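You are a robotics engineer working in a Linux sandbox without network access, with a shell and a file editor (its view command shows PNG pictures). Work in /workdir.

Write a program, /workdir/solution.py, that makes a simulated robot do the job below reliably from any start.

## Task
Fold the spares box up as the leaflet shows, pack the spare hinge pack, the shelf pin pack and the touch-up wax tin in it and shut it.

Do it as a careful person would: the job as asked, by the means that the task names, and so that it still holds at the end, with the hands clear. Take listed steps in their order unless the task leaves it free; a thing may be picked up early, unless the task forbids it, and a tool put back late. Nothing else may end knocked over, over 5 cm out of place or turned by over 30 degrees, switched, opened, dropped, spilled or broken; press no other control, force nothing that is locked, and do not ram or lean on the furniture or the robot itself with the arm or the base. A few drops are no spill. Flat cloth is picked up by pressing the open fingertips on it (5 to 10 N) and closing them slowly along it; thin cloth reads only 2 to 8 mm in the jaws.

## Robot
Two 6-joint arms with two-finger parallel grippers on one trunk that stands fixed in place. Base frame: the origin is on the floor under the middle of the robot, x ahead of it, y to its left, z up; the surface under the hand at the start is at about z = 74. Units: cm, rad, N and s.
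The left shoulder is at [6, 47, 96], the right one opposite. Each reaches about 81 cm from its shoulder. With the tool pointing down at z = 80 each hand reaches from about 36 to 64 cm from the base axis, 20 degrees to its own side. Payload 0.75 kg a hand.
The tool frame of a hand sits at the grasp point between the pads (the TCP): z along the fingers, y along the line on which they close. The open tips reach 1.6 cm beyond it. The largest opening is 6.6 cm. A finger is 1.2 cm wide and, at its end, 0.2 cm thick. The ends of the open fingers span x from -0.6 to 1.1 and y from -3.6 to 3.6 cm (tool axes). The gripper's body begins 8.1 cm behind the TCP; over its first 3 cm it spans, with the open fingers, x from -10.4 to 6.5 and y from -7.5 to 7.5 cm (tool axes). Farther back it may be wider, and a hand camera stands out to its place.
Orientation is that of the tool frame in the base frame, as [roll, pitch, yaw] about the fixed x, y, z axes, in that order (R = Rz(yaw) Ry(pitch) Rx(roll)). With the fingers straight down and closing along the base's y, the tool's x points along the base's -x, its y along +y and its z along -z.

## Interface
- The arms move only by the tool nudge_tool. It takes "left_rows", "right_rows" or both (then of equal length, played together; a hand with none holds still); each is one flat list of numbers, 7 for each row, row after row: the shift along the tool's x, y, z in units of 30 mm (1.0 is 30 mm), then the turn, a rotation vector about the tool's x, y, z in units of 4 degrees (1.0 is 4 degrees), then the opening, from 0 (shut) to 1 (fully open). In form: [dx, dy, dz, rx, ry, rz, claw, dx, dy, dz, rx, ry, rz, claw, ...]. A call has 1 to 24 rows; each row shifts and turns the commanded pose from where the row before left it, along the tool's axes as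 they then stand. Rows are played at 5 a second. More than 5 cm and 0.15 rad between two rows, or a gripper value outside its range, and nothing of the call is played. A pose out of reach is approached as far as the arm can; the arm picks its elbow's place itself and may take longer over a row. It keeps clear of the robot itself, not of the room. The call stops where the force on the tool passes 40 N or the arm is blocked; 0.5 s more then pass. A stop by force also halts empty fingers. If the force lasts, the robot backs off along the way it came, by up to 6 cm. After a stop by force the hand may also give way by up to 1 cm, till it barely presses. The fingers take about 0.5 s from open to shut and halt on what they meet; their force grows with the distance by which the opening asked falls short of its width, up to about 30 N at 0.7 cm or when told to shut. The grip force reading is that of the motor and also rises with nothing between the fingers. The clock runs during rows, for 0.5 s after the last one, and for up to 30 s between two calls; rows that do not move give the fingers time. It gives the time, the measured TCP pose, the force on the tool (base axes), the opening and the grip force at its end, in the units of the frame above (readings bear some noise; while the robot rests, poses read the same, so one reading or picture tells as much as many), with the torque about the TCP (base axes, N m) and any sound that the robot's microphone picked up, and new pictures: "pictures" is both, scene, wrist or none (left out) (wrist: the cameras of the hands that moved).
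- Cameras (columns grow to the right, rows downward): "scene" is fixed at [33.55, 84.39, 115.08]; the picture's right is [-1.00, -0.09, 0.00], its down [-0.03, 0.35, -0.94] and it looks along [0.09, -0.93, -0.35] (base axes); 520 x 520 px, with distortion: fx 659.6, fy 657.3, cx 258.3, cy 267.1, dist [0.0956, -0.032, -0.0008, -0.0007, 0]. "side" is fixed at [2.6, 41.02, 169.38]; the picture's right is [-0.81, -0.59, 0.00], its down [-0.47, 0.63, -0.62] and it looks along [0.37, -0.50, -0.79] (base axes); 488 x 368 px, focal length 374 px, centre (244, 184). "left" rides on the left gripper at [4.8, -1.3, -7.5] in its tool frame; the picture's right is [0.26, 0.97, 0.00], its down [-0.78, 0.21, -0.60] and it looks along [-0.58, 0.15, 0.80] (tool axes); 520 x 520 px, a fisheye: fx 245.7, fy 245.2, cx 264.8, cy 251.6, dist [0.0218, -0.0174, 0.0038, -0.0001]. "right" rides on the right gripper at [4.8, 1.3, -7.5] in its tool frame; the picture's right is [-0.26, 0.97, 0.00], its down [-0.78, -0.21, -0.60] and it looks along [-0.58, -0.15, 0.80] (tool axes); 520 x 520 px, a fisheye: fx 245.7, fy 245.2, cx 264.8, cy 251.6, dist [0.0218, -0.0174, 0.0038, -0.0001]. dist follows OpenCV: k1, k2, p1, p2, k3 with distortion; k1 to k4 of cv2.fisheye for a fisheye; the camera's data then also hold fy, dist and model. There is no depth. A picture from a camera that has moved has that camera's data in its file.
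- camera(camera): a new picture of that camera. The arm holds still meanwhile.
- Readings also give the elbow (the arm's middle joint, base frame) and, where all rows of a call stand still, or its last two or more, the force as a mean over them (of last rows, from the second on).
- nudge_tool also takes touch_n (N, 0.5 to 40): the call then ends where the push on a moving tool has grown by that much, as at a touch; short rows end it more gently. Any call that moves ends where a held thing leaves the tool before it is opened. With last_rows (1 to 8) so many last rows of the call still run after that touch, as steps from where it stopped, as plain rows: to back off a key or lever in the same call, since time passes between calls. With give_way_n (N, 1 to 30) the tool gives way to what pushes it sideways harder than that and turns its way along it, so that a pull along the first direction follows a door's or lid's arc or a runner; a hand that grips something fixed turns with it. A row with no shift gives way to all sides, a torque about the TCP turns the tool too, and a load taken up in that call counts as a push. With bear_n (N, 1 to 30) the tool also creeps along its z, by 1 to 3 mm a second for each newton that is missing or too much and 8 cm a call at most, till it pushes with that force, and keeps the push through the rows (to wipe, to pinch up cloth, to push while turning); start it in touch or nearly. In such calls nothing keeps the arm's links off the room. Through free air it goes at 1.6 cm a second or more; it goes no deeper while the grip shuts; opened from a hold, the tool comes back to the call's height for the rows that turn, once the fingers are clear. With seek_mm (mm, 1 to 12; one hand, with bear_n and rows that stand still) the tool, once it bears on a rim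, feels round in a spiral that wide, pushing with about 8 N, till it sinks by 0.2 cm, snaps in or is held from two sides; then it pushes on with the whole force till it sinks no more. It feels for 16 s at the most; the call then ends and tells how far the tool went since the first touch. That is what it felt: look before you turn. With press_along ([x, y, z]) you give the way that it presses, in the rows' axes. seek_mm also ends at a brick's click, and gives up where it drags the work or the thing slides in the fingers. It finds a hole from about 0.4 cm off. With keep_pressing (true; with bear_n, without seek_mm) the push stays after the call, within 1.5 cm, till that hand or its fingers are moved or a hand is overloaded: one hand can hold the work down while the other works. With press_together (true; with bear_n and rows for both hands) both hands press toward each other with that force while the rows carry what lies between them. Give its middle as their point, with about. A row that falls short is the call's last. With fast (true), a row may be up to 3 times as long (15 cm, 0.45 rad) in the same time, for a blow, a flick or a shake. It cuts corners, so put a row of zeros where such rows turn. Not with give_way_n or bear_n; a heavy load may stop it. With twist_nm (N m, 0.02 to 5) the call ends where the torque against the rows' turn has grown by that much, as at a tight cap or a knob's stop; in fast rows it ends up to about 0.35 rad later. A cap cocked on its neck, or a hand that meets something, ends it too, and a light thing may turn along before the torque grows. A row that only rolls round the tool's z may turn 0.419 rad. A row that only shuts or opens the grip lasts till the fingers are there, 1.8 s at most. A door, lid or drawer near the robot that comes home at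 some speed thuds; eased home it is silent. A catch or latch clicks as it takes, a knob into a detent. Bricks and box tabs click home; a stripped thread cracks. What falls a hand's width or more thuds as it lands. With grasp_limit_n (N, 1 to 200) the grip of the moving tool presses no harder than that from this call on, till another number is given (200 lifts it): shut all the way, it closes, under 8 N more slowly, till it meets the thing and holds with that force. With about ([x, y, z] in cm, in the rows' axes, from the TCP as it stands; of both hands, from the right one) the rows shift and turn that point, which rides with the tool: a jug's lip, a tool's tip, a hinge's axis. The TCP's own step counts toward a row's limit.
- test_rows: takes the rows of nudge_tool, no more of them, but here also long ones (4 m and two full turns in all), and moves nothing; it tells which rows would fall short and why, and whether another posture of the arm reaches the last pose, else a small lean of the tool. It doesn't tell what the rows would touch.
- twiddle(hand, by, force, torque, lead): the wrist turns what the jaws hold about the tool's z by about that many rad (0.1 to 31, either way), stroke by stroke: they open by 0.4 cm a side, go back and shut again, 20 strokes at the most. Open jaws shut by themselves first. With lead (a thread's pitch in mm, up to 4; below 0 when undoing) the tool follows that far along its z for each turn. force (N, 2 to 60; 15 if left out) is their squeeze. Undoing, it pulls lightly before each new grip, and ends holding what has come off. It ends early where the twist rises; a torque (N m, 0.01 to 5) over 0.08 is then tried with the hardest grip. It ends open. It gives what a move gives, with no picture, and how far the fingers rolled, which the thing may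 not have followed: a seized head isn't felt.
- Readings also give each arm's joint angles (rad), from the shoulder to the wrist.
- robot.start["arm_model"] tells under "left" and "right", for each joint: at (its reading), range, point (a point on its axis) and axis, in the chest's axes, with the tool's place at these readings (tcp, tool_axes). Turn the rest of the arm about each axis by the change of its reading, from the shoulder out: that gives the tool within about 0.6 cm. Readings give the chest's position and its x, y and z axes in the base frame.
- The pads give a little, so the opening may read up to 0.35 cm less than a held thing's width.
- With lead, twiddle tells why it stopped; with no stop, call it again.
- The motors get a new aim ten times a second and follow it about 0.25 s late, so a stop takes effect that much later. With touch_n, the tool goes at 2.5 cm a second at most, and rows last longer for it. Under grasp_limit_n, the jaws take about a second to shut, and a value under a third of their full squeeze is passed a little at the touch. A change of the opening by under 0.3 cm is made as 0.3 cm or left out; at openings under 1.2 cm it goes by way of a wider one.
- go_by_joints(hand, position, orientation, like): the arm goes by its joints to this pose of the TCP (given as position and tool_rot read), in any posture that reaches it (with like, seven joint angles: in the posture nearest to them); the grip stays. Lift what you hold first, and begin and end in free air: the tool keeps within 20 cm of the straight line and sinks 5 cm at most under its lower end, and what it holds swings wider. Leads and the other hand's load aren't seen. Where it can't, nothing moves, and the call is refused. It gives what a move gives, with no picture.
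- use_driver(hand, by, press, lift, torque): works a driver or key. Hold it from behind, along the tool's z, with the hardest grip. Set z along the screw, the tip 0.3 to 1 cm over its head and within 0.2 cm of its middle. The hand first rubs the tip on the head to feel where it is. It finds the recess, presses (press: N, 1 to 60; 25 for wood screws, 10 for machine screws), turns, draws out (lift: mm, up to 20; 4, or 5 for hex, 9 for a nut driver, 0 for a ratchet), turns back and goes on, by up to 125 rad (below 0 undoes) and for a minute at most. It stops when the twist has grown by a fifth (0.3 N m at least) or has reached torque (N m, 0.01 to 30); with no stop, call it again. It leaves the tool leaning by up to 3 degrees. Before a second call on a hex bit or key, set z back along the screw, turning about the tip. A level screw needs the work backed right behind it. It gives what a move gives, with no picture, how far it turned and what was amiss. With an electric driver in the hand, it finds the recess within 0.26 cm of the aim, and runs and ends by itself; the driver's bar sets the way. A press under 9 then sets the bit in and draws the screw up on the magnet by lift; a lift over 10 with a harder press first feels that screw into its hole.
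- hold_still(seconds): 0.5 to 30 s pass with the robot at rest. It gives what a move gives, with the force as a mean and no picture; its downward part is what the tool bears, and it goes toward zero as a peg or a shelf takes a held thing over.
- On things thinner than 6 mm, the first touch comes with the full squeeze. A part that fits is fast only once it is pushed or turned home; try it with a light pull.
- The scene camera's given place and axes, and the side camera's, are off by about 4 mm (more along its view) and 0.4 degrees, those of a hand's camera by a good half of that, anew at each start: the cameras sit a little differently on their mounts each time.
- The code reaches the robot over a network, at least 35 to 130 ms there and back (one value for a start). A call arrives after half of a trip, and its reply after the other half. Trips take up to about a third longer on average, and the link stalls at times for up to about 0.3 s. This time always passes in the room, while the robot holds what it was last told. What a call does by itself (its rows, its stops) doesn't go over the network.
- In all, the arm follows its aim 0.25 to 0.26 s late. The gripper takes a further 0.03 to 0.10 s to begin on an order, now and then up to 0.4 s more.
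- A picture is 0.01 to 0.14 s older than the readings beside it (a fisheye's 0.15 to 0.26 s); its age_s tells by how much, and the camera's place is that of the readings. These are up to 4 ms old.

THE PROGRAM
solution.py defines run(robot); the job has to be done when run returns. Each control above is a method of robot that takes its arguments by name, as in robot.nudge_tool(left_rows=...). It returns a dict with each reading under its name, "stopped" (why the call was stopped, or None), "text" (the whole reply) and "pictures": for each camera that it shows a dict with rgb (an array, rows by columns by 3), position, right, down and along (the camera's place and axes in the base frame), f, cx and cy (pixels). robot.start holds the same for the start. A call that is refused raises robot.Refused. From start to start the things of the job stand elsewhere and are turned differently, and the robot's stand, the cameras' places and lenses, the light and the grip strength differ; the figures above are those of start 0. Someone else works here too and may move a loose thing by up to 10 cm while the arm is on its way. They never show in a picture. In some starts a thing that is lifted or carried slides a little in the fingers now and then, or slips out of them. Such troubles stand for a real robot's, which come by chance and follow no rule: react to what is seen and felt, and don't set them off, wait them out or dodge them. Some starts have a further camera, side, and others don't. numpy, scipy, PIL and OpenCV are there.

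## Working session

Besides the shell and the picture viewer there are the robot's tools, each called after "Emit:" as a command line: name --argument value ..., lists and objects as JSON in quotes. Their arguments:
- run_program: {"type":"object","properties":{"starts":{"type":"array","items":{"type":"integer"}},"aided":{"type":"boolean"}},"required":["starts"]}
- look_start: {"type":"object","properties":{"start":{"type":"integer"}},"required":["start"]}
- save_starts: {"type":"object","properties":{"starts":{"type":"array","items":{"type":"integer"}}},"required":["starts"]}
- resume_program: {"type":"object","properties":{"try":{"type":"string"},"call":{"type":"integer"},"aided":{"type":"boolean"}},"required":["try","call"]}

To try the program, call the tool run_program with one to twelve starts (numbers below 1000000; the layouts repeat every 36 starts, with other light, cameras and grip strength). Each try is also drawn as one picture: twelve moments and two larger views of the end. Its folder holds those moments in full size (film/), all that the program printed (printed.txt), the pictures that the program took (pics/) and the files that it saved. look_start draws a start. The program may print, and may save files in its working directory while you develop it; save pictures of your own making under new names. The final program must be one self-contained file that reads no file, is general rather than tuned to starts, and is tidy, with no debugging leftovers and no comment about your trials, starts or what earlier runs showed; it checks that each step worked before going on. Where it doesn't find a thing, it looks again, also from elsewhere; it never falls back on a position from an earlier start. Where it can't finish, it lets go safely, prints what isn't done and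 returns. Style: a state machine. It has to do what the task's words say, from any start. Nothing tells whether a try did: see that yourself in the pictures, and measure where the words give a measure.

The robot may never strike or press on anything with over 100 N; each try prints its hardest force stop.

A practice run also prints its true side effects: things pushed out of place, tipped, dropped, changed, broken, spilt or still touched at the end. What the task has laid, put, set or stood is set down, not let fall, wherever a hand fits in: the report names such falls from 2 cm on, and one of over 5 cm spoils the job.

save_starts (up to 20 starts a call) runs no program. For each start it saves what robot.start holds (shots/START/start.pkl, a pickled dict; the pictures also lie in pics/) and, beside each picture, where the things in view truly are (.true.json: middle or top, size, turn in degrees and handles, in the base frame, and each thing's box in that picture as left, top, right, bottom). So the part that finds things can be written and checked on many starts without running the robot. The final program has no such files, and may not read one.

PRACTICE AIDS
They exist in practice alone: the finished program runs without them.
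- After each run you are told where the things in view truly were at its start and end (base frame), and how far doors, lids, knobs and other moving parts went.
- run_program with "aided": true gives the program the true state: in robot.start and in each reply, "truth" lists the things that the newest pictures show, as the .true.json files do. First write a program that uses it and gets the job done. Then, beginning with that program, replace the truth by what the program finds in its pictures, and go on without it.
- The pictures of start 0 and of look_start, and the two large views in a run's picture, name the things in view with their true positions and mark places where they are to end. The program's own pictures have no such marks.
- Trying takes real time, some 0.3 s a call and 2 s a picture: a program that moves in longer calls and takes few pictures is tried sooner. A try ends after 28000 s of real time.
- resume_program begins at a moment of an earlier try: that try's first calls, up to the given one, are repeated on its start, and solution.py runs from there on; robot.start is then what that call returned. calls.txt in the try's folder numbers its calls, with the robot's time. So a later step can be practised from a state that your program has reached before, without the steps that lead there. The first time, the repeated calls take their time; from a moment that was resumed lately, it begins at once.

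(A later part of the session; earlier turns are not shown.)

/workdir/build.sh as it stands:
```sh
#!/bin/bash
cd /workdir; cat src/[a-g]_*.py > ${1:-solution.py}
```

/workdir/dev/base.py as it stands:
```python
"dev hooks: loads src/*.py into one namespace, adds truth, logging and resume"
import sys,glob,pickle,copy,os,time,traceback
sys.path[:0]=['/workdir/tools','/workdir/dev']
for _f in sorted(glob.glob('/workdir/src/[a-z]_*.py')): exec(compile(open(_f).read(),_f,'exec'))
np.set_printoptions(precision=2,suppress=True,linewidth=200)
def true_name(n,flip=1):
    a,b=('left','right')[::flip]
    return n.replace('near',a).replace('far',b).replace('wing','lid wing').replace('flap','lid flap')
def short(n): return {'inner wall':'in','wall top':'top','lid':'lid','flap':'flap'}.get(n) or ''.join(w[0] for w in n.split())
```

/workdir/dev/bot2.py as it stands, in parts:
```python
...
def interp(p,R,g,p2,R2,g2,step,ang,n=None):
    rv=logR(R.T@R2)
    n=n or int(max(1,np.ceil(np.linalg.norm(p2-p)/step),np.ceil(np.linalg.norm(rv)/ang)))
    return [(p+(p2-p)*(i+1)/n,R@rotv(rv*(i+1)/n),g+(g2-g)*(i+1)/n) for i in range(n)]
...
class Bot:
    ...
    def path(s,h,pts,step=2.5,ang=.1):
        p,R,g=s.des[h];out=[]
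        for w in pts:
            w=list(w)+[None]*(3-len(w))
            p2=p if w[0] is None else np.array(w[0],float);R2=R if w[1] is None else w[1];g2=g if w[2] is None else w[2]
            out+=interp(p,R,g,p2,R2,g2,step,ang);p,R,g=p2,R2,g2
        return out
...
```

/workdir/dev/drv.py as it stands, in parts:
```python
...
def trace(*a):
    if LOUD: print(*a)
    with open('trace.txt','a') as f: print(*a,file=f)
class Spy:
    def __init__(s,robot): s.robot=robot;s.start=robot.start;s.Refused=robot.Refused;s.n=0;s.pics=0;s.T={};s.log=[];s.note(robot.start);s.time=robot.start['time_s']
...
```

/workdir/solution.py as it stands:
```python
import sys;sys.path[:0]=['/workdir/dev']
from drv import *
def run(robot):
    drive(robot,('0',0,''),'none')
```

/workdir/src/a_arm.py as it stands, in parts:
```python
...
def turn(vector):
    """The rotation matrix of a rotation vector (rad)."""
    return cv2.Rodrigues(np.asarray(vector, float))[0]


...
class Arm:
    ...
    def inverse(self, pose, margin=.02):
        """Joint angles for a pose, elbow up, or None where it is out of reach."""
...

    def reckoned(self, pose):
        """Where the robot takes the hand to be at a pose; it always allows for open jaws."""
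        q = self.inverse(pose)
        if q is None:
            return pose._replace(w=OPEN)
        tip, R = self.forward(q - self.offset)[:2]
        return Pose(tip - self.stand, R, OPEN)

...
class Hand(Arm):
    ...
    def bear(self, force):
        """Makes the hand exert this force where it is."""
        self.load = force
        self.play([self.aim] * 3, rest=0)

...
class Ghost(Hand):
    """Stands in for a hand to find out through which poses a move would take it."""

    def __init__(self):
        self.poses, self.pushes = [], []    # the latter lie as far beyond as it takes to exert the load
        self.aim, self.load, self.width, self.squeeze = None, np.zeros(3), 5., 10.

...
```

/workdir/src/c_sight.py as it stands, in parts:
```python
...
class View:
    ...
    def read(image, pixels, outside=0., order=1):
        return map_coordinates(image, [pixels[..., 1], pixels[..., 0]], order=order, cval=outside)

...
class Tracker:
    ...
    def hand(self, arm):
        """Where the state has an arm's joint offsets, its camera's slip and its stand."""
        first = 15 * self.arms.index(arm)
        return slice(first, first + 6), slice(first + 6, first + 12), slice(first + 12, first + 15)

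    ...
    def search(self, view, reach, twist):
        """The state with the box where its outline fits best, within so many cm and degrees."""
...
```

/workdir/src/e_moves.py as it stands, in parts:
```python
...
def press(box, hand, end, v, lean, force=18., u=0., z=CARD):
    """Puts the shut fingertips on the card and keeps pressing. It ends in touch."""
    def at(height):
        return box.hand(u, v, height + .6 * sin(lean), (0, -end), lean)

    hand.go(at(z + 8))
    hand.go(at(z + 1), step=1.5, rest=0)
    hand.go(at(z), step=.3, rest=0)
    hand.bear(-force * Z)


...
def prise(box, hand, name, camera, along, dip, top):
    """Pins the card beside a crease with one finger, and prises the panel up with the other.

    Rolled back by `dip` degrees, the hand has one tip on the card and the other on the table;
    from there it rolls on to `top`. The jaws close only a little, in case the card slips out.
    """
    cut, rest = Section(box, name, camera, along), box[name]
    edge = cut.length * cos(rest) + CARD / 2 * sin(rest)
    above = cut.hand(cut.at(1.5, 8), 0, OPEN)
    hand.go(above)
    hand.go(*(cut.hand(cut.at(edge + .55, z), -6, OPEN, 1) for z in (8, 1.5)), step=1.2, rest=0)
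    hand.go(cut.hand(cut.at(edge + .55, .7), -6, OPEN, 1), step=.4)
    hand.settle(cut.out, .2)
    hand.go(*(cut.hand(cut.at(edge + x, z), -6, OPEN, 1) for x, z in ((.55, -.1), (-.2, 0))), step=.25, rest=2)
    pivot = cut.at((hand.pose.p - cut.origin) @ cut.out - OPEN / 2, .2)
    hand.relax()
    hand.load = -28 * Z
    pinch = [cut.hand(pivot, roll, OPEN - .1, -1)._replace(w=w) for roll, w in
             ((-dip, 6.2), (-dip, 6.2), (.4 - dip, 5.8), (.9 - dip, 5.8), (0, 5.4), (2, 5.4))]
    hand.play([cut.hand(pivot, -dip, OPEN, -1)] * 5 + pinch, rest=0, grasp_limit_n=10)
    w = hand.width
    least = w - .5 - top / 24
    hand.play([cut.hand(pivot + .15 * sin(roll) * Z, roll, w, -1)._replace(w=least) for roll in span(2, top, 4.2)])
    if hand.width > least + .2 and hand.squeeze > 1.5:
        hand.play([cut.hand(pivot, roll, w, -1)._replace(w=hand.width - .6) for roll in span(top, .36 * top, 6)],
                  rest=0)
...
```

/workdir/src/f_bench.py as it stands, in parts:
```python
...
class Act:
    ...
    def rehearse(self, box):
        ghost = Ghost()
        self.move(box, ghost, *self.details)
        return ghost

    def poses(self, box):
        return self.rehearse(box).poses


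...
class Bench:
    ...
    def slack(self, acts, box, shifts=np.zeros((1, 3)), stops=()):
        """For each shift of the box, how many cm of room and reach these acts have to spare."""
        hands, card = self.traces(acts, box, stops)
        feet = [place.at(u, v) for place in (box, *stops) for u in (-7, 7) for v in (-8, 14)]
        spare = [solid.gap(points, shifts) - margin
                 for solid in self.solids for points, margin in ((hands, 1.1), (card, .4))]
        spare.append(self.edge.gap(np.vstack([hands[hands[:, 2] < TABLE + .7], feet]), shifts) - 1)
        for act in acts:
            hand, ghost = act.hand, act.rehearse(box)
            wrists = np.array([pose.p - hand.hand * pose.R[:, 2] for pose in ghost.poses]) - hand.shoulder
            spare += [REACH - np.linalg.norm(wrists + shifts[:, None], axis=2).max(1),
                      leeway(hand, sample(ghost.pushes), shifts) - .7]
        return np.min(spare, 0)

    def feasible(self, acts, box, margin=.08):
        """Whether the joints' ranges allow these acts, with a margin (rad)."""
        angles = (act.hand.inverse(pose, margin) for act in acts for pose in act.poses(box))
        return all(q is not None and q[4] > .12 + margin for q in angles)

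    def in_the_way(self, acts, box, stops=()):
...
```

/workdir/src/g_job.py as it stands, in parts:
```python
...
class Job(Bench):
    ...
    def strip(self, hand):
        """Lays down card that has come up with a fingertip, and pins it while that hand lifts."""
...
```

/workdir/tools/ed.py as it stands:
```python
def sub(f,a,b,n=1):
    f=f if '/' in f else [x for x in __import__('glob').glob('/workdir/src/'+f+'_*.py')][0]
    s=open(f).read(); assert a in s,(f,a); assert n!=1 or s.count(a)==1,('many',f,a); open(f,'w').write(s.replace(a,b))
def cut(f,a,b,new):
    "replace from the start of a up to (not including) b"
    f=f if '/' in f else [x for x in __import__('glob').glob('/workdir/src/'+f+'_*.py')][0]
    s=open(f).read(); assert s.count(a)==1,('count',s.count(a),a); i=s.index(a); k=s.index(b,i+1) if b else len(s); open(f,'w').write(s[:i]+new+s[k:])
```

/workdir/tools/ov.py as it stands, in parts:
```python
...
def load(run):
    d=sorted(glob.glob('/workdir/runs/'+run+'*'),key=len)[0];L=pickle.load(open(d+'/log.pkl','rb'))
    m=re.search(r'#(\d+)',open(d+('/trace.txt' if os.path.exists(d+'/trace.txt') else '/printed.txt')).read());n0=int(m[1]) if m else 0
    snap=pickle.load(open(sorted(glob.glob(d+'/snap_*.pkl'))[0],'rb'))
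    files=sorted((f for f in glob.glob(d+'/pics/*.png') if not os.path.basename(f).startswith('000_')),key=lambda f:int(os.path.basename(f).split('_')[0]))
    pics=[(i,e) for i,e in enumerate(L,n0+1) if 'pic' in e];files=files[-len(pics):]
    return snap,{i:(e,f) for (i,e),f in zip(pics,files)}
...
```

```bash
cd /workdir && PYTHONPATH=tools python3 - <<'E'
from ed import *
sub('a','''    def reckoned(self, pose):''','''    def easing(self, pose):
        """The turn about the fingers that keeps the wrist's roll well off its stop at a pose."""
        q = self.inverse(pose, -.2)
        return np.eye(3) if q is None else turn((np.clip(q[5], -2.82, 2.82) - q[5]) * Z)

    def reckoned(self, pose):''')
sub('a','''    def __init__(self):
        self.poses, self.pushes''','''    def __init__(self, hand):
        self.easing = hand.easing
        self.poses, self.pushes''')
sub('f','ghost = Ghost()','ghost = Ghost(self.hand)')
sub('e','''    def at(height):
        return box.hand(u, v, height + .6 * sin(lean), (0, -end), lean)

    hand.go(at(z + 8))
    hand.go(at(z + 1), step=1.5, rest=0)
    hand.go(at(z), step=.3, rest=0)
    hand.bear(-force * Z)
''','''    pose = box.hand(u, v, z + .6 * sin(lean), (0, -end), lean)
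    pose = pose._replace(R=pose.R @ hand.easing(pose))
    hand.go(pose._replace(p=pose.p + 8 * Z))
    hand.go(pose._replace(p=pose.p + Z), step=1.5, rest=0)
    hand.go(pose, step=.3, rest=0)
    hand.bear(-force * Z)
''')
sub('f','''        angles = (act.hand.inverse(pose, margin) for act in acts for pose in act.poses(box))
        return all(q is not None and q[4] > .12 + margin for q in angles)
''','''        for act in acts:
            angles = [act.hand.inverse(pose, margin) for pose in act.poses(box)]
            if any(q is None or q[4] < .12 + margin for q in angles) or np.abs(np.diff(angles, axis=0)).max() > 4:
                return False
        return True
''')
E
sed -n 1,60p dev/drv.py; cat tools/prises.py | head -50; python3 tools/room.py 084_start47 176
```

```text
"dev driver: runs the job with truth printed beside the estimates"
from base import *
import base
LOUD=False
def trace(*a):
    if LOUD: print(*a)
    with open('trace.txt','a') as f: print(*a,file=f)
class Spy:
    def __init__(s,robot): s.robot=robot;s.start=robot.start;s.Refused=robot.Refused;s.n=0;s.pics=0;s.T={};s.log=[];s.note(robot.start);s.time=robot.start['time_s']
    def note(s,r):
        s.fresh=set()
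        for t in r.get('truth') or []: n=t['name'].replace('spares box ','');s.T[n]=t;s.fresh.add(n)
    def __getattr__(s,name):
        f=getattr(s.robot,name)
        def call(**kw):
            if s.log and 'arms' in s.log[-1] and hasattr(base,'JOB'):
                for h in base.JOB.rig.hands: s.log[-1]['arms'][h.name].update(aim=h.aim,command=h.command)
            r=f(**kw);s.n+=1;s.note(r);s.time=r.get('time_s',s.time)
            s.log.append(dict(kind=name,time=s.time,T=dict(s.T),r={k:v for k,v in r.items() if k not in('pictures','truth')}));return r
        return call
class Dev(Job):
    quiet=False
    def say(s,*a):
        trace(f'#{s.rig.robot.n}',*a)
    def versus(s,names=None):
        spy=s.rig.robot;box=s.box;out=[]
        for n in CREASES:
            t=spy.T.get(true_name(n,box.flip));e=box[n]
            if t is None: 
                if n in (names or ()):out.append(f'{short(n)}={e:.0f}')
            elif n in (names or ()) or (names is None and abs(t['now'])>1.5) or (abs(e-t['now'])>8 and true_name(n,box.flip) in spy.fresh and s.tracker.doubt(n)<4):
                out.append(f"{short(n)}={e:.0f}/{t['now']:.0f}"+('' if true_name(n,box.flip) in spy.fresh else '?'))
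        t=spy.T.get('spares box')
        return ' '.join(out)+' @%.1f,%.1f,%.0f'%tuple(box.place)+(' e%.1f,%.1f,%.0f'%(box.place[0]-t['centre'][0],box.place[1]-t['centre'][1],(box.place[2]-t['yaw']+90)%180-90) if t else '')
    def look(s,hand,*names,**k):
        n=s.npics
        try: Job.look(s,hand,*names,**k)
        finally: s.say('  look',hand.name[0],f'{s.npics-n}p q{s.tracker.quality:.2f}',s.versus(names))
    npics=0
    def picture(s,hand):
        s.npics+=1;v=Job.picture(s,hand);spy=s.rig.robot
        spy.log[-1]['pic']=dict(hand=hand.name,joints=hand.angles,width=hand.width,mean=s.tracker.mean.copy(),spread=s.tracker.spread.copy(),flip=s.tracker.flip,tones=v.tones);return v
    def perform(s,act):
        s.say(act.move.__name__,act.hand.name[0],*[np.round(d,1) if not isinstance(d,str) else d for d in act.details[:1 if act.move in(prise,slide,drag) else 0]]);Job.perform(s,act)
    def step(s):
        state=s.state
        def spied():
            try: return state()
            except Fault as e:
                s.say('FAULT',str(e)[:150],[f'{x.name}:{x.lineno}' for x in traceback.extract_tb(e.__traceback__)[1:]]);raise
        class W:
            __name__=state.__name__
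            def __call__(w): s.state=state;return spied()
        s.state=W();Job.step(s)
    def put_aside(s,item): s.say('aside',item.name);Job.put_aside(s,item)
    def sight(s,item,view,within=.15):
        r=Job.sight(s,item,view,within);t=s.rig.robot.T.get(item.name)
        s.say('  sight',item.name.split()[-2],'%.2f'%item.error,*([item.centre[:2]-t['centre'][:2],round((item.yaw-t['yaw']+90)%180-90)] if t and item.centre is not None else []),'' if item.lying==item.size else item.lying);return r
    def snapshot(s):
        spy=s.rig.robot;d=dict(s.__dict__);d['state']=s.state.__name__;d['failed']=None;d['faults']=Counter();s.rig.robot=None;s.rig.reading={k:v for k,v in s.rig.reading.items() if k not in('pictures','truth')}
"python3 tools/prises.py RUN... : one line for each prise"
import sys;sys.path[:0]=['/workdir/dev']
from drv import *
for d in sorted(sum((glob.glob('/workdir/runs/'+a+'*') for a in sys.argv[1:]),[])):
    L=pickle.load(open(d+'/log.pkl','rb'));lines=open(d+'/trace.txt').read().split('\n');n0=int(re.search(r'#(\d+)','\n'.join(lines))[1])
    for k,l in enumerate(lines):
        m=re.match(r'#(\d+) prise (.) (.*)',l)
        if not m: continue
        a,h,name=int(m[1]),{'l':'left','r':'right'}[m[2]],m[3].strip();flip=[e['pic']['flip'] for e in L if 'pic' in e][-1];tn=true_name(name,flip)
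        seq=[e for e in L[a-n0:a-n0+32] if 'arms' in e]
        j=next((i for i,e in enumerate(seq) if e['arms'][h]['load'][2]<-25),None)
        if j is None or j+4>=len(seq): print(d[14:],l,'?');continue
        ang=lambda e:'%.0f'%e['T'][tn]['now'] if tn in e['T'] else '-'
        c0,c1=np.array(seq[j-2]['T']['spares box']['centre'][:2]),np.array(seq[j+4]['T']['spares box']['centre'][:2])
        print(d[14:].replace('_start','/'),a,h[0],short(name),'|',' | '.join('%s w%.1f %.0fN z%.1f Fz%.0f'%(ang(e),e['r'][h+'_grip_width'],e['r'][h+'_grip_force'],e['arms'][h]['pose'].p[2]-TABLE,e['r'][h+'_force'][2]) for e in seq[j-1:j+2]),'->',ang(seq[j+4]),'drift %.1f'%np.linalg.norm(c1-c0))
084_start47/snap_0176_sides.pkl [ 31.8 -13.5  27.8]
#0 drag r [ 33.  -12.   27.8] -1 6
#39 slide r [41.2 -6.   0. ] 9.6 0
#133 slide r [38.2 -4.   0. ] -9.6 0
   !! break_wall_top hands 0.6
#365 slide r [38.2 -6.   0. ] 0 -8.3
#429 slide r [39. -6. -4.] 0 -8.3
   !! fold_over hands 1.5
   end #662 t=1432 pics 129 cpu 30 [39. -6. -4.]
```

```bash
cd /workdir && python3 tools/room.py 084_start37 2>&1 | tail -8; cat > /tmp/pf.py <<'E'
import sys;sys.path[:0]=['/workdir/dev']
from drv import *
rows=[]
for d in sorted(sum((glob.glob('/workdir/runs/'+a+'*') for a in ('072','073','083','084')),[])):
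    if not os.path.exists(d+'/log.pkl'): continue
    L=pickle.load(open(d+'/log.pkl','rb'));lines=open(d+'/trace.txt').read().split('\n');n0=int(re.search(r'#(\d+)','\n'.join(lines))[1])
    for k,l in enumerate(lines):
        m=re.match(r'#(\d+) prise (.) (.*)',l)
        if not m: continue
        a,h,name=int(m[1]),{'l':'left','r':'right'}[m[2]],m[3].strip();flip=[e['pic']['flip'] for e in L if 'pic' in e][-1];tn=true_name(name,flip)
        seq=[e for e in L[a-n0:a-n0+32] if 'arms' in e]
        j=next((i for i,e in enumerate(seq) if e['arms'][h]['load'][2]<-25),None)
        if j is None or j+4>=len(seq): continue
        p=seq[j]['arms'][h]['pose'].p;dist=np.linalg.norm((p-[6,47 if h=='left' else -47,0])[:2])
        F=[np.linalg.norm(e['r'][h+'_force']) for e in seq[j-1:j+3]]
        ang=lambda e:e['T'][tn]['now'] if tn in e['T'] else np.nan
        rows.append((dist,*F,seq[j]['r'][h+'_force'][2],ang(seq[j-1]),ang(seq[j+4]),any(e['r']['stopped'] and 'force' in e['r']['stopped'] for e in seq[j-1:j+4])))
R=np.array(rows,float);print(len(R))
for lo,hi in((20,32),(32,36),(36,40),(40,44),(44,48),(48,52),(52,62)):
    r=R[(R[:,0]>=lo)&(R[:,0]<hi)]
    if len(r): print(lo,hi,len(r),'F mean',r[:,1:5].mean(0).round(0),'max',r[:,1:5].max(0).round(0),'Fz',r[:,5].mean().round(0),'ok %.2f'%np.nanmean(r[:,7]>r[:,6]+4),'stops',r[:,8].sum())
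E
python3 /tmp/pf.py
```

```text
#242 slide r [ 39. -14.   8.] -9.6 0
#286 slide r [33.8 -6.  12. ] -9.6 -5
#328 slide r [39.8 -6.   8. ] -9.6 -5
   !! break_wall_top hands 0.6
#471 slide r [35.2 -6.   8. ] 0 -8.3
#537 slide r [38.2 -6.  -4. ] 0 -8.3
   !! fold_over hands 1.5
   end #768 t=1613 pics 130 cpu 89 [38.2 -6.  -4. ]
163
20 32 1 F mean [23. 24. 27. 11.] max [23. 24. 27. 11.] Fz 22.0 ok 1.00 stops 0.0
32 36 14 F mean [25. 24. 24. 11.] max [33. 31. 33. 17.] Fz 22.0 ok 0.86 stops 3.0
36 40 43 F mean [23. 24. 24. 10.] max [33. 32. 34. 18.] Fz 23.0 ok 0.88 stops 0.0
40 44 33 F mean [19. 23. 22. 12.] max [26. 32. 32. 19.] Fz 21.0 ok 0.97 stops 0.0
44 48 15 F mean [16. 20. 14. 12.] max [26. 30. 32. 31.] Fz 16.0 ok 0.73 stops 0.0
48 52 11 F mean [18. 17. 15. 17.] max [21. 19. 23. 28.] Fz 12.0 ok 1.00 stops 0.0
52 62 46 F mean [21. 19. 15. 16.] max [26. 22. 23. 28.] Fz 12.0 ok 0.91 stops 0.0
```

```bash
cd /workdir && PYTHONPATH=tools python3 - <<'E'
from ed import *
sub('a','''        self.easing = hand.easing
''','''        self.shoulder, self.easing = hand.shoulder, hand.easing
''')
sub('e','''    hand.load = -28 * Z
''','''    hand.load = -np.interp(np.linalg.norm((pivot - hand.shoulder)[:2]), (34, 41), (22, 28)) * Z
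''')
sub('e','''    from there it rolls on to `top`. The jaws close only a little, in case the card slips out.
''','''    from there it rolls on to `top`. The jaws close only a little, in case the card slips out.
    Near its shoulder the arm is stiffer, and is asked for less.
''')
E
./build.sh; python3 -c "
import ast;ast.parse(open('solution.py').read())"
```

```text
(no output)
```

Emit:
run_program --starts '[83,72,38,40,41,42]'

```text
start 83: the program ran to its end; ended at 1920 s after 897 calls; force stops 0; side effects: none; picture: runs/085_start83/film.png
truly, at the start (base frame, cm): spares box middle [38.6, -20.7, 74.1], turned 32.0 degrees; spare hinge pack middle [33.2, -43.0, 75.2], turned 150.0 degrees; spares box inside top [38.5, -20.5, 74.3], turned 32.0 degrees; shelf pin pack middle [38.9, -53.3, 75.1], turned 82.0 degrees; touch-up wax tin middle [29.4, 23.5, 75.2], turned 34.0 degrees; spares box lid middle [26.7, -2.0, 74.1], turned to 0.0 degrees (shut 90.0, open 0.0); spares box back wall middle [32.5, -11.1, 74.1], turned to -0.0 degrees (shut 90.0, open 0.0); spares box right lid wing middle [36.0, 4.3, 74.1], turned to 0.0 degrees (shut 90.0, open 0.0); spares box lid flap middle [21.2, 6.7, 74.1], turned to 0.0 degrees (shut 90.0, open 0.0); spares box left front ear middle [34.2, -36.8, 74.1], turned to -0.0 degrees (shut 90.0, open 0.0); spares box left lid wing middle [17.0, -7.7, 74.1], turned to 0.0 degrees (shut 90.0, open 0.0); spares box right back ear middle [42.9, -4.6, 74.1], turned to 0.0 degrees (shut 90.0, open 0.0); spares box left back ear middle [22.2, -17.8, 74.1], turned to 0.0 degrees (shut 90.0, open 0.0); spares box inner wall middle [47.8, -35.2, 74.1], turned to -0.0 degrees (shut 90.0, open 0.0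); spares box wall top middle [46.3, -32.8, 74.1], turned to -0.0 degrees (shut 90.0, open 0.0); spares box front wall middle [44.7, -30.2, 74.1], turned to -0.0 degrees (shut 90.0, open 0.0)
truly, at the end (base frame, cm): spares box middle [38.7, -3.8, 74.1], turned 1.0 degrees; spare hinge pack middle [42.3, -3.6, 75.5], turned -89.0 degrees; spares box inside top [38.7, -3.6, 74.3], turned 1.0 degrees; shelf pin pack middle [35.0, -7.4, 75.4], turned -89.0 degrees; touch-up wax tin middle [34.8, -0.9, 75.5], turned -71.0 degrees; spares box wall top middle [38.9, -12.1, 79.5], turned to 80.2 degrees (shut 90.0, open 0.0); spares box left front ear middle [32.1, -12.3, 76.8], turned to 89.6 degrees (shut 90.0, open 0.0); spares box front wall middle [38.9, -12.5, 76.8], turned to 89.6 degrees (shut 90.0, open 0.0); spares box inner wall middle [38.9, -11.7, 77.0], turned to 98.9 degrees (shut 90.0, open 0.0); spares box lid flap middle [38.8, -11.3, 76.8], turned to 85.8 degrees (shut 90.0, open 0.0); spares box right front ear middle [45.6, -12.0, 76.8], turned to 89.6 degrees (shut 90.0, open 0.0); spares box left side middle [29.0, -4.0, 76.8], turned to 89.6 degrees (shut 90.0, open 0.0); spares box left lid wing middle [29.5, -3.6, 77.1], turned to 91.4 degrees (shut 90.0, open 0.0); spares box lid middle [38.6, -3.1, 79.2], turned to 94.0 degrees (shut 90.0, open 0.0); spares box left back ear middle [31.7, 4.4, 76.8], turned to 89.6 degrees (shut 90.0, open 0.0); spares box back wall middle [38.5, 5.0, 76.8], turned to 87.7 degrees (shut 90.0, open 0.0)
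truly, parts that move: spares box lid turns from 90 (shut) to 0 (open) degrees: 0 at the start, -5 to 94 on the way, 94 at the end; spares box back wall turns from 90 (shut) to 0 (open) degrees: -0 at the start, -0.7 to 90.5 on the way, 87.7 at the end; spares box right lid wing turns from 90 (shut) to 0 (open) degrees: 0 at the start, 0 to 156.7 on the way, 93.1 at the end; spares box lid flap turns from 90 (shut) to 0 (open) degrees: 0 at the start, -12.1 to 126.1 on the way, 85.8 at the end; spares box left front ear turns from 90 (shut) to 0 (open) degrees: -0 at the start, -48.1 to 142 on the way, 89.6 at the end; spares box left lid wing turns from 90 (shut) to 0 (open) degrees: 0 at the start, 0 to 153.7 on the way, 91.4 at the end; spares box right back ear turns from 90 (shut) to 0 (open) degrees: 0 at the start, -27.5 to 144.9 on the way, 89.5 at the end; spares box left back ear turns from 90 (shut) to 0 (open) degrees: 0 at the start, -48.1 to 145.9 on the way, 89.6 at the end

start 72: the program ran to its end; ended at 1849 s after 848 calls; force stops 0; side effects: none; picture: runs/085_start72/film.png
truly, at the start (base frame, cm): spares box middle [44.1, -24.0, 74.1], turned 4.0 degrees; spare hinge pack middle [53.8, -55.8, 75.2], turned -105.0 degrees; spares box inside top [44.1, -23.9, 74.3], turned 4.0 degrees; shelf pin pack middle [34.1, -53.1, 75.1], turned -107.0 degrees; touch-up wax tin middle [52.5, 31.9, 75.2], turned 135.0 degrees; spares box left lid wing middle [31.5, -2.3, 74.1], turned to 0.0 degrees (shut 90.0, open 0.0); spares box left back ear middle [31.1, -13.6, 74.1], turned to 0.0 degrees (shut 90.0, open 0.0); spares box lid middle [42.7, -2.0, 74.1], turned to 0.0 degrees (shut 90.0, open 0.0); spares box left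 front ear middle [32.5, -36.0, 74.1], turned to -0.0 degrees (shut 90.0, open 0.0); spares box lid flap middle [42.1, 8.4, 74.1], turned to 0.0 degrees (shut 90.0, open 0.0); spares box back wall middle [43.4, -12.7, 74.1], turned to -0.0 degrees (shut 90.0, open 0.0); spares box wall top middle [45.0, -38.3, 74.1], turned to -0.0 degrees (shut 90.0, open 0.0); spares box front wall middle [44.8, -35.3, 74.1], turned to -0.0 degrees (shut 90.0, open 0.0); spares box inner wall middle [45.2, -41.3, 74.1], turned to -0.0 degrees (shut 90.0, open 0.0); spares box left side middle [31.8, -24.8, 74.1], turned to 0.0 degrees (shut 90.0, open 0.0); spares box right lid wing middle [53.9, -0.9, 74.1], turned to 0.0 degrees (shut 90.0, open 0.0)
truly, at the end (base frame, cm): spares box middle [39.3, -7.4, 74.1], turned -5.0 degrees; spare hinge pack middle [42.9, -7.4, 75.5], turned -96.0 degrees; spares box inside top [39.3, -7.2, 74.3], turned -5.0 degrees; shelf pin pack middle [35.1, -10.5, 75.4], turned -95.0 degrees; touch-up wax tin middle [36.0, -3.7, 75.5], turned 50.0 degrees; spares box wall top middle [38.6, -15.7, 79.5], turned to 82.8 degrees (shut 90.0, open 0.0); spares box left front ear middle [31.9, -15.1, 76.8], turned to 89.6 degrees (shut 90.0, open 0.0); spares box front wall middle [38.5, -16.0, 76.8], turned to 89.5 degrees (shut 90.0, open 0.0); spares box inner wall middle [38.6, -15.3, 76.9], turned to 96.3 degrees (shut 90.0, open 0.0); spares box lid flap middle [38.6, -14.9, 76.7], turned to 85.7 degrees (shut 90.0, open 0.0); spares box lid middle [39.3, -6.7, 79.2], turned to 94.1 degrees (shut 90.0, open 0.0); spares box left side middle [29.6, -6.6, 76.8], turned to 89.7 degrees (shut 90.0, open 0.0); spares box left lid wing middle [30.2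, -6.2, 77.1], turned to 91.6 degrees (shut 90.0, open 0.0); spares box right lid wing middle [48.3, -7.7, 77.1], turned to 94.2 degrees (shut 90.0, open 0.0); spares box right side middle [48.9, -8.2, 76.8], turned to 89.6 degrees (shut 90.0, open 0.0); spares box left back ear middle [33.2, 1.5, 76.8], turned to 89.5 degrees (shut 90.0, open 0.0)
truly, parts that move: spares box left lid wing turns from 90 (shut) to 0 (open) degrees: 0 at the start, 0 to 153.9 on the way, 91.6 at the end; spares box left back ear turns from 90 (shut) to 0 (open) degrees: 0 at the start, -51.5 to 146.6 on the way, 89.5 at the end; spares box lid turns from 90 (shut) to 0 (open) degrees: 0 at the start, -1.6 to 94.1 on the way, 94.1 at the end; spares box left front ear turns from 90 (shut) to 0 (open) degrees: -0 at the start, -51.6 to 142.5 on the way, 89.6 at the end; spares box lid flap turns from 90 (shut) to 0 (open) degrees: 0 at the start, -11.4 to 128 on the way, 85.7 at the end; spares box back wall turns from 90 (shut) to 0 (open) degrees: -0 at the start, -0.5 to 90.5 on the way, 87.7 at the end; spares box wall top turns from 90 (shut) to 0 (open) degrees: -0 at the start, -0 to 104.7 on the way, 82.8 at the end; spares box front wall turns from 90 (shut) to 0 (open) degrees: -0 at the start, -0.2 to 90 on the way, 89.5 at the end

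start 38: the program ran to its end; ended at 1814 s after 855 calls; force stops 0; side effects: none; picture: runs/085_start38/film.png
truly, at the start (base frame, cm): spares box middle [32.0, -4.3, 74.1], turned -6.0 degrees; spare hinge pack middle [53.2, -35.4, 75.2], turned 42.0 degrees; spares box inside top [32.0, -4.2, 74.3], turned -6.0 degrees; shelf pin pack middle [33.8, -33.3, 75.1], turned 161.0 degrees; touch-up wax tin middle [40.3, 37.0, 75.2], turned -53.0 degrees; spares box right front ear middle [43.0, -16.8, 74.1], turned to -0.0 degrees (shut 90.0, open 0.0); spares box inner wall middle [30.1, -21.5, 74.1], turned to -0.0 degrees (shut 90.0, open 0.0); spares box wall top middle [30.4, -18.6, 74.1], turned to -0.0 degrees (shut 90.0, open 0.0); spares box front wall middle [30.7, -15.6, 74.1], turned to -0.0 degrees (shut 90.0, open 0.0); spares box back wall middle [33.2, 6.9, 74.1], turned to -0.0 degrees (shut 90.0, open 0.0); spares box left back ear middle [20.9, 8.2, 74.1], turned to 0.0 degrees (shut 90.0, open 0.0); spares box right side middle [44.2, -5.6, 74.1], turned to 0.0 degrees (shut 90.0, open 0.0); spares box lid middle [34.3, 17.7, 74.1], turned to 0.0 degrees (shut 90.0, open 0.0); spares box left side middle [19.7, -3.0, 74.1], turned to 0.0 degrees (shut 90.0, open 0.0); spares box left lid wing middle [23.1, 19.2, 74.1], turned to 0.0 degrees (shut 90.0, open 0.0); spares box right back ear middle [45.4, 5.6, 74.1], turned to 0.0 degrees (shut 90.0, open 0.0)
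truly, at the end (base frame, cm): spares box middle [38.1, -5.1, 74.1], turned -1.0 degrees; spare hinge pack middle [41.8, -4.7, 75.5], turned 89.0 degrees; spares box inside top [38.1, -4.9, 74.3], turned -1.0 degrees; shelf pin pack middle [34.4, -8.1, 75.4], turned -90.0 degrees; touch-up wax tin middle [34.3, -1.0, 75.5], turned -116.0 degrees; spares box wall top middle [38.0, -13.4, 79.5], turned to 83.2 degrees (shut 90.0, open 0.0); spares box left front ear middle [31.2, -13.3, 76.8], turned to 89.6 degrees (shut 90.0, open 0.0); spares box front wall middle [38.0, -13.7, 76.8], turned to 89.5 degrees (shut 90.0, open 0.0); spares box inner wall middle [38.0, -13.0, 76.9], turned to 95.9 degrees (shut 90.0, open 0.0); spares box lid flap middle [38.0, -12.6, 76.8], turned to 86.1 degrees (shut 90.0, open 0.0); spares box right front ear middle [44.7, -13.5, 76.8], turned to 89.6 degrees (shut 90.0, open 0.0); spares box left side middle [28.4, -4.9, 76.8], turned to 89.5 degrees (shut 90.0, open 0.0); spares box left lid wing middle [28.9, -4.5, 77.2], turned to 90.5 degrees (shut 90.0, open 0.0); spares box lid middle [38.1, -4.4, 79.2], turned to 93.7 degrees (shut 90.0, open 0.0); spares box left back ear middle [31.4, 3.4, 76.8], turned to 89.5 degrees (shut 90.0, open 0.0); spares box back wall middle [38.2, 3.7, 76.8], turned to 87.9 degrees (shut 90.0, open 0.0)
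truly, parts that move: spares box right front ear turns from 90 (shut) to 0 (open) degrees: -0 at the start, -31.1 to 145.2 on the way, 89.6 at the end; spares box inner wall turns from 90 (shut) to 0 (open) degrees: -0 at the start, -0 to 109.2 on the way, 95.9 at the end; spares box wall top turns from 90 (shut) to 0 (open) degrees: -0 at the start, -0 to 105.5 on the way, 83.2 at the end; spares box front wall turns from 90 (shut) to 0 (open) degrees: -0 at the start, -0.8 to 90.5 on the way, 89.5 at the end; spares box back wall turns from 90 (shut) to 0 (open) degrees: -0 at the start, -0.1 to 90.5 on the way, 87.9 at the end; spares box left back ear turns from 90 (shut) to 0 (open) degrees: 0 at the start, -66.6 to 143.9 on the way, 89.5 at the end; spares box right side turns from 90 (shut) to 0 (open) degrees: 0 at the start, 0 to 147.6 on the way, 89.5 at the end; spares box lid turns from 90 (shut) to 0 (open) degrees: 0 at the start, -1.7 to 93.7 on the way, 93.7 at the end

start 40: the program ran to its end; ended at 1897 s after 878 calls; force stops 0; side effects: none; picture: runs/085_start40/film.png
truly, at the start (base frame, cm): spares box middle [34.7, -12.6, 74.1], turned 13.0 degrees; spare hinge pack middle [55.5, -26.3, 75.2], turned -150.0 degrees; spares box inside top [34.7, -12.4, 74.3], turned 13.0 degrees; shelf pin pack middle [36.3, -41.3, 75.1], turned 8.0 degrees; touch-up wax tin middle [41.0, 42.0, 75.2], turned 34.0 degrees; spares box back wall middle [32.2, -1.5, 74.1], turned to -0.0 degrees (shut 90.0, open 0.0); spares box lid middle [29.8, 9.0, 74.1], turned to 0.0 degrees (shut 90.0, open 0.0); spares box right back ear middle [44.2, 1.1, 74.1], turned to 0.0 degrees (shut 90.0, open 0.0); spares box right lid wing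 middle [40.7, 11.8, 74.1], turned to 0.0 degrees (shut 90.0, open 0.0); spares box left lid wing middle [18.8, 6.8, 74.1], turned to 0.0 degrees (shut 90.0, open 0.0); spares box left back ear middle [20.2, -4.3, 74.1], turned to 0.0 degrees (shut 90.0, open 0.0); spares box lid flap middle [27.5, 19.1, 74.1], turned to 0.0 degrees (shut 90.0, open 0.0); spares box right side middle [46.7, -9.9, 74.1], turned to 0.0 degrees (shut 90.0, open 0.0); spares box front wall middle [37.2, -23.6, 74.1], turned to -0.0 degrees (shut 90.0, open 0.0); spares box wall top middle [37.9, -26.5, 74.1], turned to -0.0 degrees (shut 90.0, open 0.0); spares box inner wall middle [38.5, -29.4, 74.1], turned to -0.0 degrees (shut 90.0, open 0.0)
truly, at the end (base frame, cm): spares box middle [38.3, -6.4, 74.1], turned -2.0 degrees; spare hinge pack middle [41.8, -6.2, 75.5], turned -92.0 degrees; spares box inside top [38.3, -6.2, 74.3], turned -2.0 degrees; shelf pin pack middle [34.2, -9.5, 75.4], turned 87.0 degrees; touch-up wax tin middle [34.6, -2.5, 75.5], turned -46.0 degrees; spares box wall top middle [37.9, -14.7, 79.5], turned to 82.8 degrees (shut 90.0, open 0.0); spares box left front ear middle [31.2, -14.4, 76.8], turned to 89.6 degrees (shut 90.0, open 0.0); spares box front wall middle [37.9, -15.0, 76.8], turned to 89.5 degrees (shut 90.0, open 0.0); spares box inner wall middle [37.9, -14.3, 76.9], turned to 96.4 degrees (shut 90.0, open 0.0); spares box lid flap middle [37.9, -13.9, 76.6], turned to 85.4 degrees (shut 90.0, open 0.0); spares box right front ear middle [44.6, -15.0, 76.8], turned to 89.6 degrees (shut 90.0, open 0.0); spares box lid middle [38.3, -5.7, 79.1], turned to 94.4 degrees (shut 90.0, open 0.0); spares box left side middle [28.6, -5.9, 76.8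], turned to 89.6 degrees (shut 90.0, open 0.0); spares box left lid wing middle [29.2, -5.5, 77.1], turned to 93.8 degrees (shut 90.0, open 0.0); spares box right lid wing middle [47.2, -6.3, 77.1], turned to 96.7 degrees (shut 90.0, open 0.0); spares box right side middle [47.9, -6.8, 76.8], turned to 89.7 degrees (shut 90.0, open 0.0)
truly, parts that move: spares box back wall turns from 90 (shut) to 0 (open) degrees: -0 at the start, -0.3 to 90.5 on the way, 87.8 at the end; spares box lid turns from 90 (shut) to 0 (open) degrees: 0 at the start, -1.5 to 94.4 on the way, 94.4 at the end; spares box right back ear turns from 90 (shut) to 0 (open) degrees: 0 at the start, -61 to 146.6 on the way, 89.5 at the end; spares box right lid wing turns from 90 (shut) to 0 (open) degrees: 0 at the start, 0 to 162.5 on the way, 96.7 at the end; spares box left lid wing turns from 90 (shut) to 0 (open) degrees: 0 at the start, 0 to 157.4 on the way, 93.8 at the end; spares box left back ear turns from 90 (shut) to 0 (open) degrees: 0 at the start, -65.8 to 142.4 on the way, 89.5 at the end; spares box lid flap turns from 90 (shut) to 0 (open) degrees: 0 at the start, -11.7 to 127.8 on the way, 85.4 at the end; spares box right side turns from 90 (shut) to 0 (open) degrees: 0 at the start, 0 to 155.6 on the way, 89.7 at the end

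start 41: the program ran to its end; ended at 1953 s after 893 calls; force stops 0; side effects: none; picture: runs/085_start41/film.png
truly, at the start (base frame, cm): spares box middle [47.3, -6.1, 74.1], turned 7.0 degrees; spare hinge pack middle [57.7, -39.7, 75.2], turned 174.0 degrees; spares box inside top [47.2, -5.9, 74.3], turned 7.0 degrees; shelf pin pack middle [34.4, -34.7, 75.1], turned 51.0 degrees; touch-up wax tin middle [41.1, 36.7, 75.2], turned -119.0 degrees; spares box left back ear middle [33.7, 3.6, 74.1], turned to 0.0 degrees (shut 90.0, open 0.0); spares box inner wall middle [49.3, -23.2, 74.1], turned to -0.0 degrees (shut 90.0, open 0.0); spares box left lid wing middle [33.4, 14.9, 74.1], turned to 0.0 degrees (shut 90.0, open 0.0); spares box wall top middle [49.0, -20.3, 74.1], turned to -0.0 degrees (shut 90.0, open 0.0); spares box back wall middle [45.9, 5.1, 74.1], turned to -0.0 degrees (shut 90.0, open 0.0); spares box left side middle [35.0, -7.6, 74.1], turned to 0.0 degrees (shut 90.0, open 0.0); spares box lid middle [44.6, 15.9, 74.1], turned to 0.0 degrees (shut 90.0, open 0.0); spares box front wall middle [48.6, -17.4, 74.1], turned to -0.0 degrees (shut 90.0, open 0.0); spares box left front ear middle [36.4, -18.7, 74.1], turned to -0.0 degrees (shut 90.0, open 0.0); spares box lid flap middle [43.4, 26.1, 74.1], turned to 0.0 degrees (shut 90.0, open 0.0); spares box right front ear middle [60.8, -15.8, 74.1], turned to -0.0 degrees (shut 90.0, open 0.0)
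truly, at the end (base frame, cm): spares box middle [38.9, -8.7, 74.1], turned -6.0 degrees; spare hinge pack middle [42.3, -8.9, 75.5], turned -95.0 degrees; spares box inside top [38.9, -8.5, 74.3], turned -6.0 degrees; shelf pin pack middle [34.5, -11.8, 75.4], turned 85.0 degrees; touch-up wax tin middle [35.7, -5.0, 75.5], turned 161.0 degrees; spares box wall top middle [38.0, -17.0, 79.5], turned to 83.3 degrees (shut 90.0, open 0.0); spares box left front ear middle [31.3, -16.3, 76.8], turned to 89.6 degrees (shut 90.0, open 0.0); spares box front wall middle [38.0, -17.3, 76.8], turned to 89.5 degrees (shut 90.0, open 0.0); spares box inner wall middle [38.1, -16.6, 76.9], turned to 95.9 degrees (shut 90.0, open 0.0); spares box lid flap middle [38.1, -16.1, 76.8], turned to 85.9 degrees (shut 90.0, open 0.0); spares box right front ear middle [44.7, -17.6, 76.8], turned to 89.6 degrees (shut 90.0, open 0.0); spares box lid middle [38.9, -8.0, 79.2], turned to 93.9 degrees (shut 90.0, open 0.0); spares box left side middle [29.2, -7.7, 76.8], turned to 89.6 degrees (shut 90.0, open 0.0); spares box left lid wing middle [29.9, -7.4, 77.1], turned to 93.8 degrees (shut 90.0, open 0.0); spares box right lid wing middle [47.9, -9.1, 77.1], turned to 94.7 degrees (shut 90.0, open 0.0); spares box right side middle [48.5, -9.6, 76.8], turned to 89.5 degrees (shut 90.0, open 0.0)
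truly, parts that move: spares box left back ear turns from 90 (shut) to 0 (open) degrees: 0 at the start, -52.9 to 143.2 on the way, 89.5 at the end; spares box inner wall turns from 90 (shut) to 0 (open) degrees: -0 at the start, -0 to 109.3 on the way, 95.9 at the end; spares box left lid wing turns from 90 (shut) to 0 (open) degrees: 0 at the start, 0 to 157.5 on the way, 93.8 at the end; spares box wall top turns from 90 (shut) to 0 (open) degrees: -0 at the start, -0 to 104.1 on the way, 83.3 at the end; spares box back wall turns from 90 (shut) to 0 (open) degrees: -0 at the start, -2.2 to 90.5 on the way, 87.7 at the end; spares box left side turns from 90 (shut) to 0 (open) degrees: 0 at the start, 0 to 153.1 on the way, 89.6 at the end; spares box lid turns from 90 (shut) to 0 (open) degrees: 0 at the start, -1.4 to 93.9 on the way, 93.9 at the end; spares box front wall turns from 90 (shut) to 0 (open) degrees: -0 at the start, -0.9 to 90 on the way, 89.5 at the end

start 42: the program ran to its end; ended at 1812 s after 850 calls; force stops 0; side effects: none; picture: runs/085_start42/film.png
truly, at the start (base frame, cm): spares box middle [40.1, -3.1, 74.1], turned 17.0 degrees; spare hinge pack middle [52.4, -29.7, 75.2], turned 24.0 degrees; spares box inside top [40.1, -2.9, 74.3], turned 17.0 degrees; shelf pin pack middle [44.9, -39.8, 75.1], turned -51.0 degrees; touch-up wax tin middle [44.0, 44.4, 75.2], turned -38.0 degrees; spares box left back ear middle [25.2, 4.2, 74.1], turned to 0.0 degrees (shut 90.0, open 0.0); spares box left lid wing middle [23.0, 15.3, 74.1], turned to 0.0 degrees (shut 90.0, open 0.0); spares box left front ear middle [31.6, -17.4, 74.1], turned to -0.0 degrees (shut 90.0, open 0.0); spares box back wall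 middle [36.9, 7.8, 74.1], turned to -0.0 degrees (shut 90.0, open 0.0); spares box lid middle [33.8, 18.1, 74.1], turned to 0.0 degrees (shut 90.0, open 0.0); spares box inner wall middle [45.1, -19.6, 74.1], turned to -0.0 degrees (shut 90.0, open 0.0); spares box wall top middle [44.2, -16.8, 74.1], turned to -0.0 degrees (shut 90.0, open 0.0); spares box front wall middle [43.4, -13.9, 74.1], turned to -0.0 degrees (shut 90.0, open 0.0); spares box left side middle [28.3, -6.6, 74.1], turned to 0.0 degrees (shut 90.0, open 0.0); spares box lid flap middle [30.9, 28.1, 74.1], turned to 0.0 degrees (shut 90.0, open 0.0); spares box right lid wing middle [44.5, 21.7, 74.1], turned to 0.0 degrees (shut 90.0, open 0.0)
truly, at the end (base frame, cm): spares box middle [38.2, -7.4, 74.1], turned -3.0 degrees; spare hinge pack middle [41.9, -7.6, 75.5], turned 86.0 degrees; spares box inside top [38.2, -7.2, 74.3], turned -3.0 degrees; shelf pin pack middle [34.2, -10.9, 75.4], turned 87.0 degrees; touch-up wax tin middle [34.4, -3.8, 75.5], turned -128.0 degrees; spares box wall top middle [37.7, -15.7, 79.5], turned to 80.4 degrees (shut 90.0, open 0.0); spares box left front ear middle [31.0, -15.3, 76.8], turned to 89.6 degrees (shut 90.0, open 0.0); spares box front wall middle [37.7, -16.1, 76.8], turned to 89.5 degrees (shut 90.0, open 0.0); spares box inner wall middle [37.8, -15.3, 77.0], turned to 98.7 degrees (shut 90.0, open 0.0); spares box lid flap middle [37.8, -14.9, 76.7], turned to 85.7 degrees (shut 90.0, open 0.0); spares box right front ear middle [44.5, -16.1, 76.8], turned to 89.6 degrees (shut 90.0, open 0.0); spares box lid middle [38.3, -6.7, 79.2], turned to 94.1 degrees (shut 90.0, open 0.0); spares box left side middle [28.6, -6.8, 76.8], turned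 to 89.6 degrees (shut 90.0, open 0.0); spares box left lid wing middle [29.2, -6.4, 77.1], turned to 92.6 degrees (shut 90.0, open 0.0); spares box right lid wing middle [47.4, -7.5, 77.1], turned to 91.9 degrees (shut 90.0, open 0.0); spares box right side middle [47.9, -8.0, 76.8], turned to 89.6 degrees (shut 90.0, open 0.0)
truly, parts that move: spares box left back ear turns from 90 (shut) to 0 (open) degrees: 0 at the start, -43.9 to 145.7 on the way, 89.5 at the end; spares box left lid wing turns from 90 (shut) to 0 (open) degrees: 0 at the start, 0 to 155.6 on the way, 92.6 at the end; spares box left front ear turns from 90 (shut) to 0 (open) degrees: -0 at the start, -44 to 142.5 on the way, 89.6 at the end; spares box back wall turns from 90 (shut) to 0 (open) degrees: -0 at the start, -0.7 to 90.5 on the way, 87.7 at the end; spares box lid turns from 90 (shut) to 0 (open) degrees: 0 at the start, -2.2 to 94.1 on the way, 94.1 at the end; spares box inner wall turns from 90 (shut) to 0 (open) degrees: -0 at the start, -0 to 109.4 on the way, 98.7 at the end; spares box wall top turns from 90 (shut) to 0 (open) degrees: -0 at the start, -0 to 103.2 on the way, 80.4 at the end; spares box front wall turns from 90 (shut) to 0 (open) degrees: -0 at the start, -1.3 to 90.5 on the way, 89.5 at the end
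```

View /workdir/runs/085_start83/film.png

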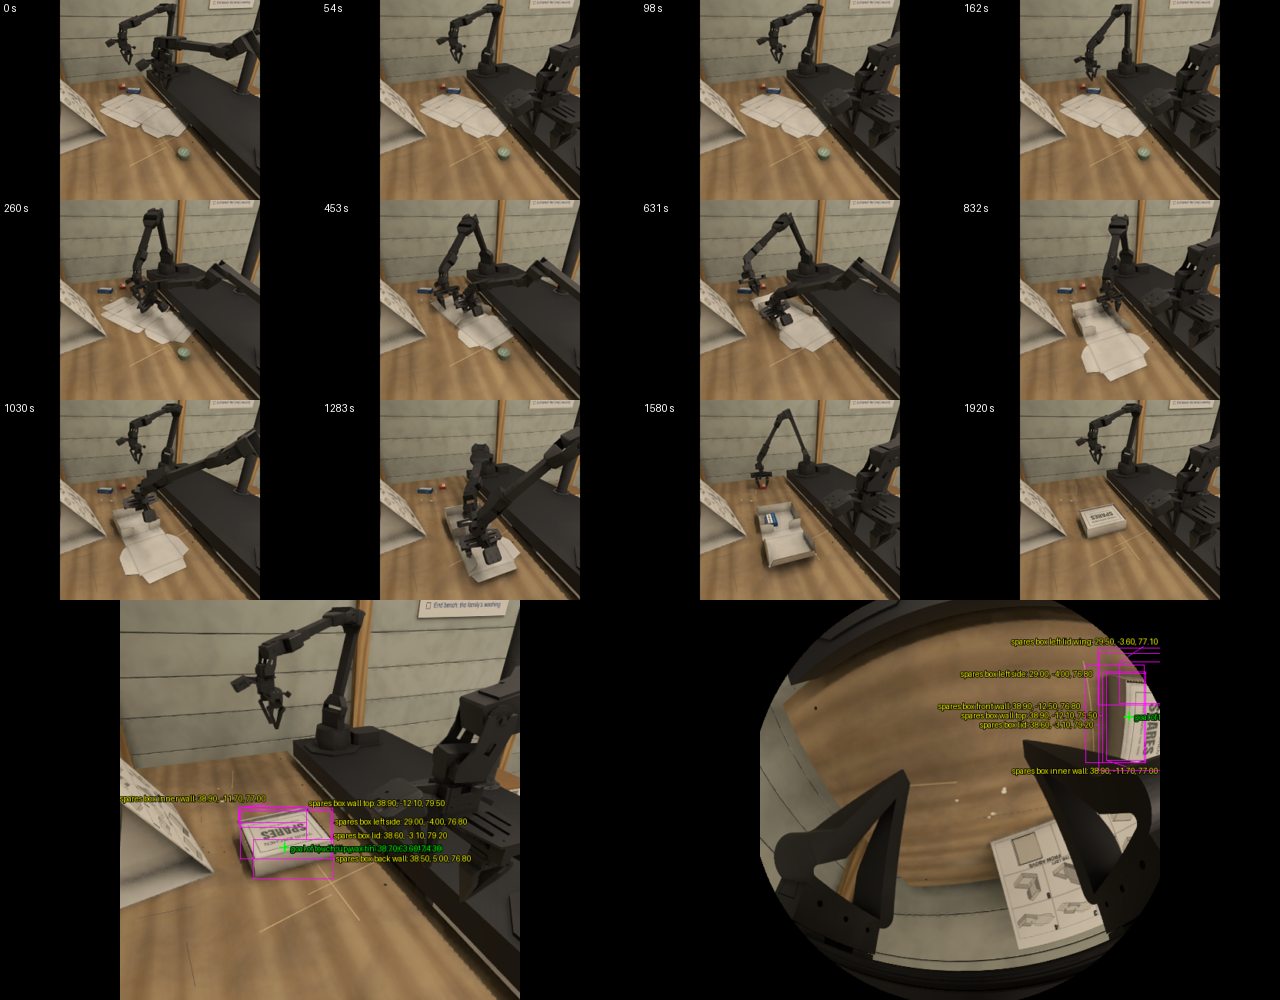

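```bash
cd /workdir; cp solution.py good_085.py; for d in runs/085*; do echo $d; cat $d/printed.txt; done
```

```text
runs/085_start38
runs/085_start40
runs/085_start41
runs/085_start42
runs/085_start72
runs/085_start83
```

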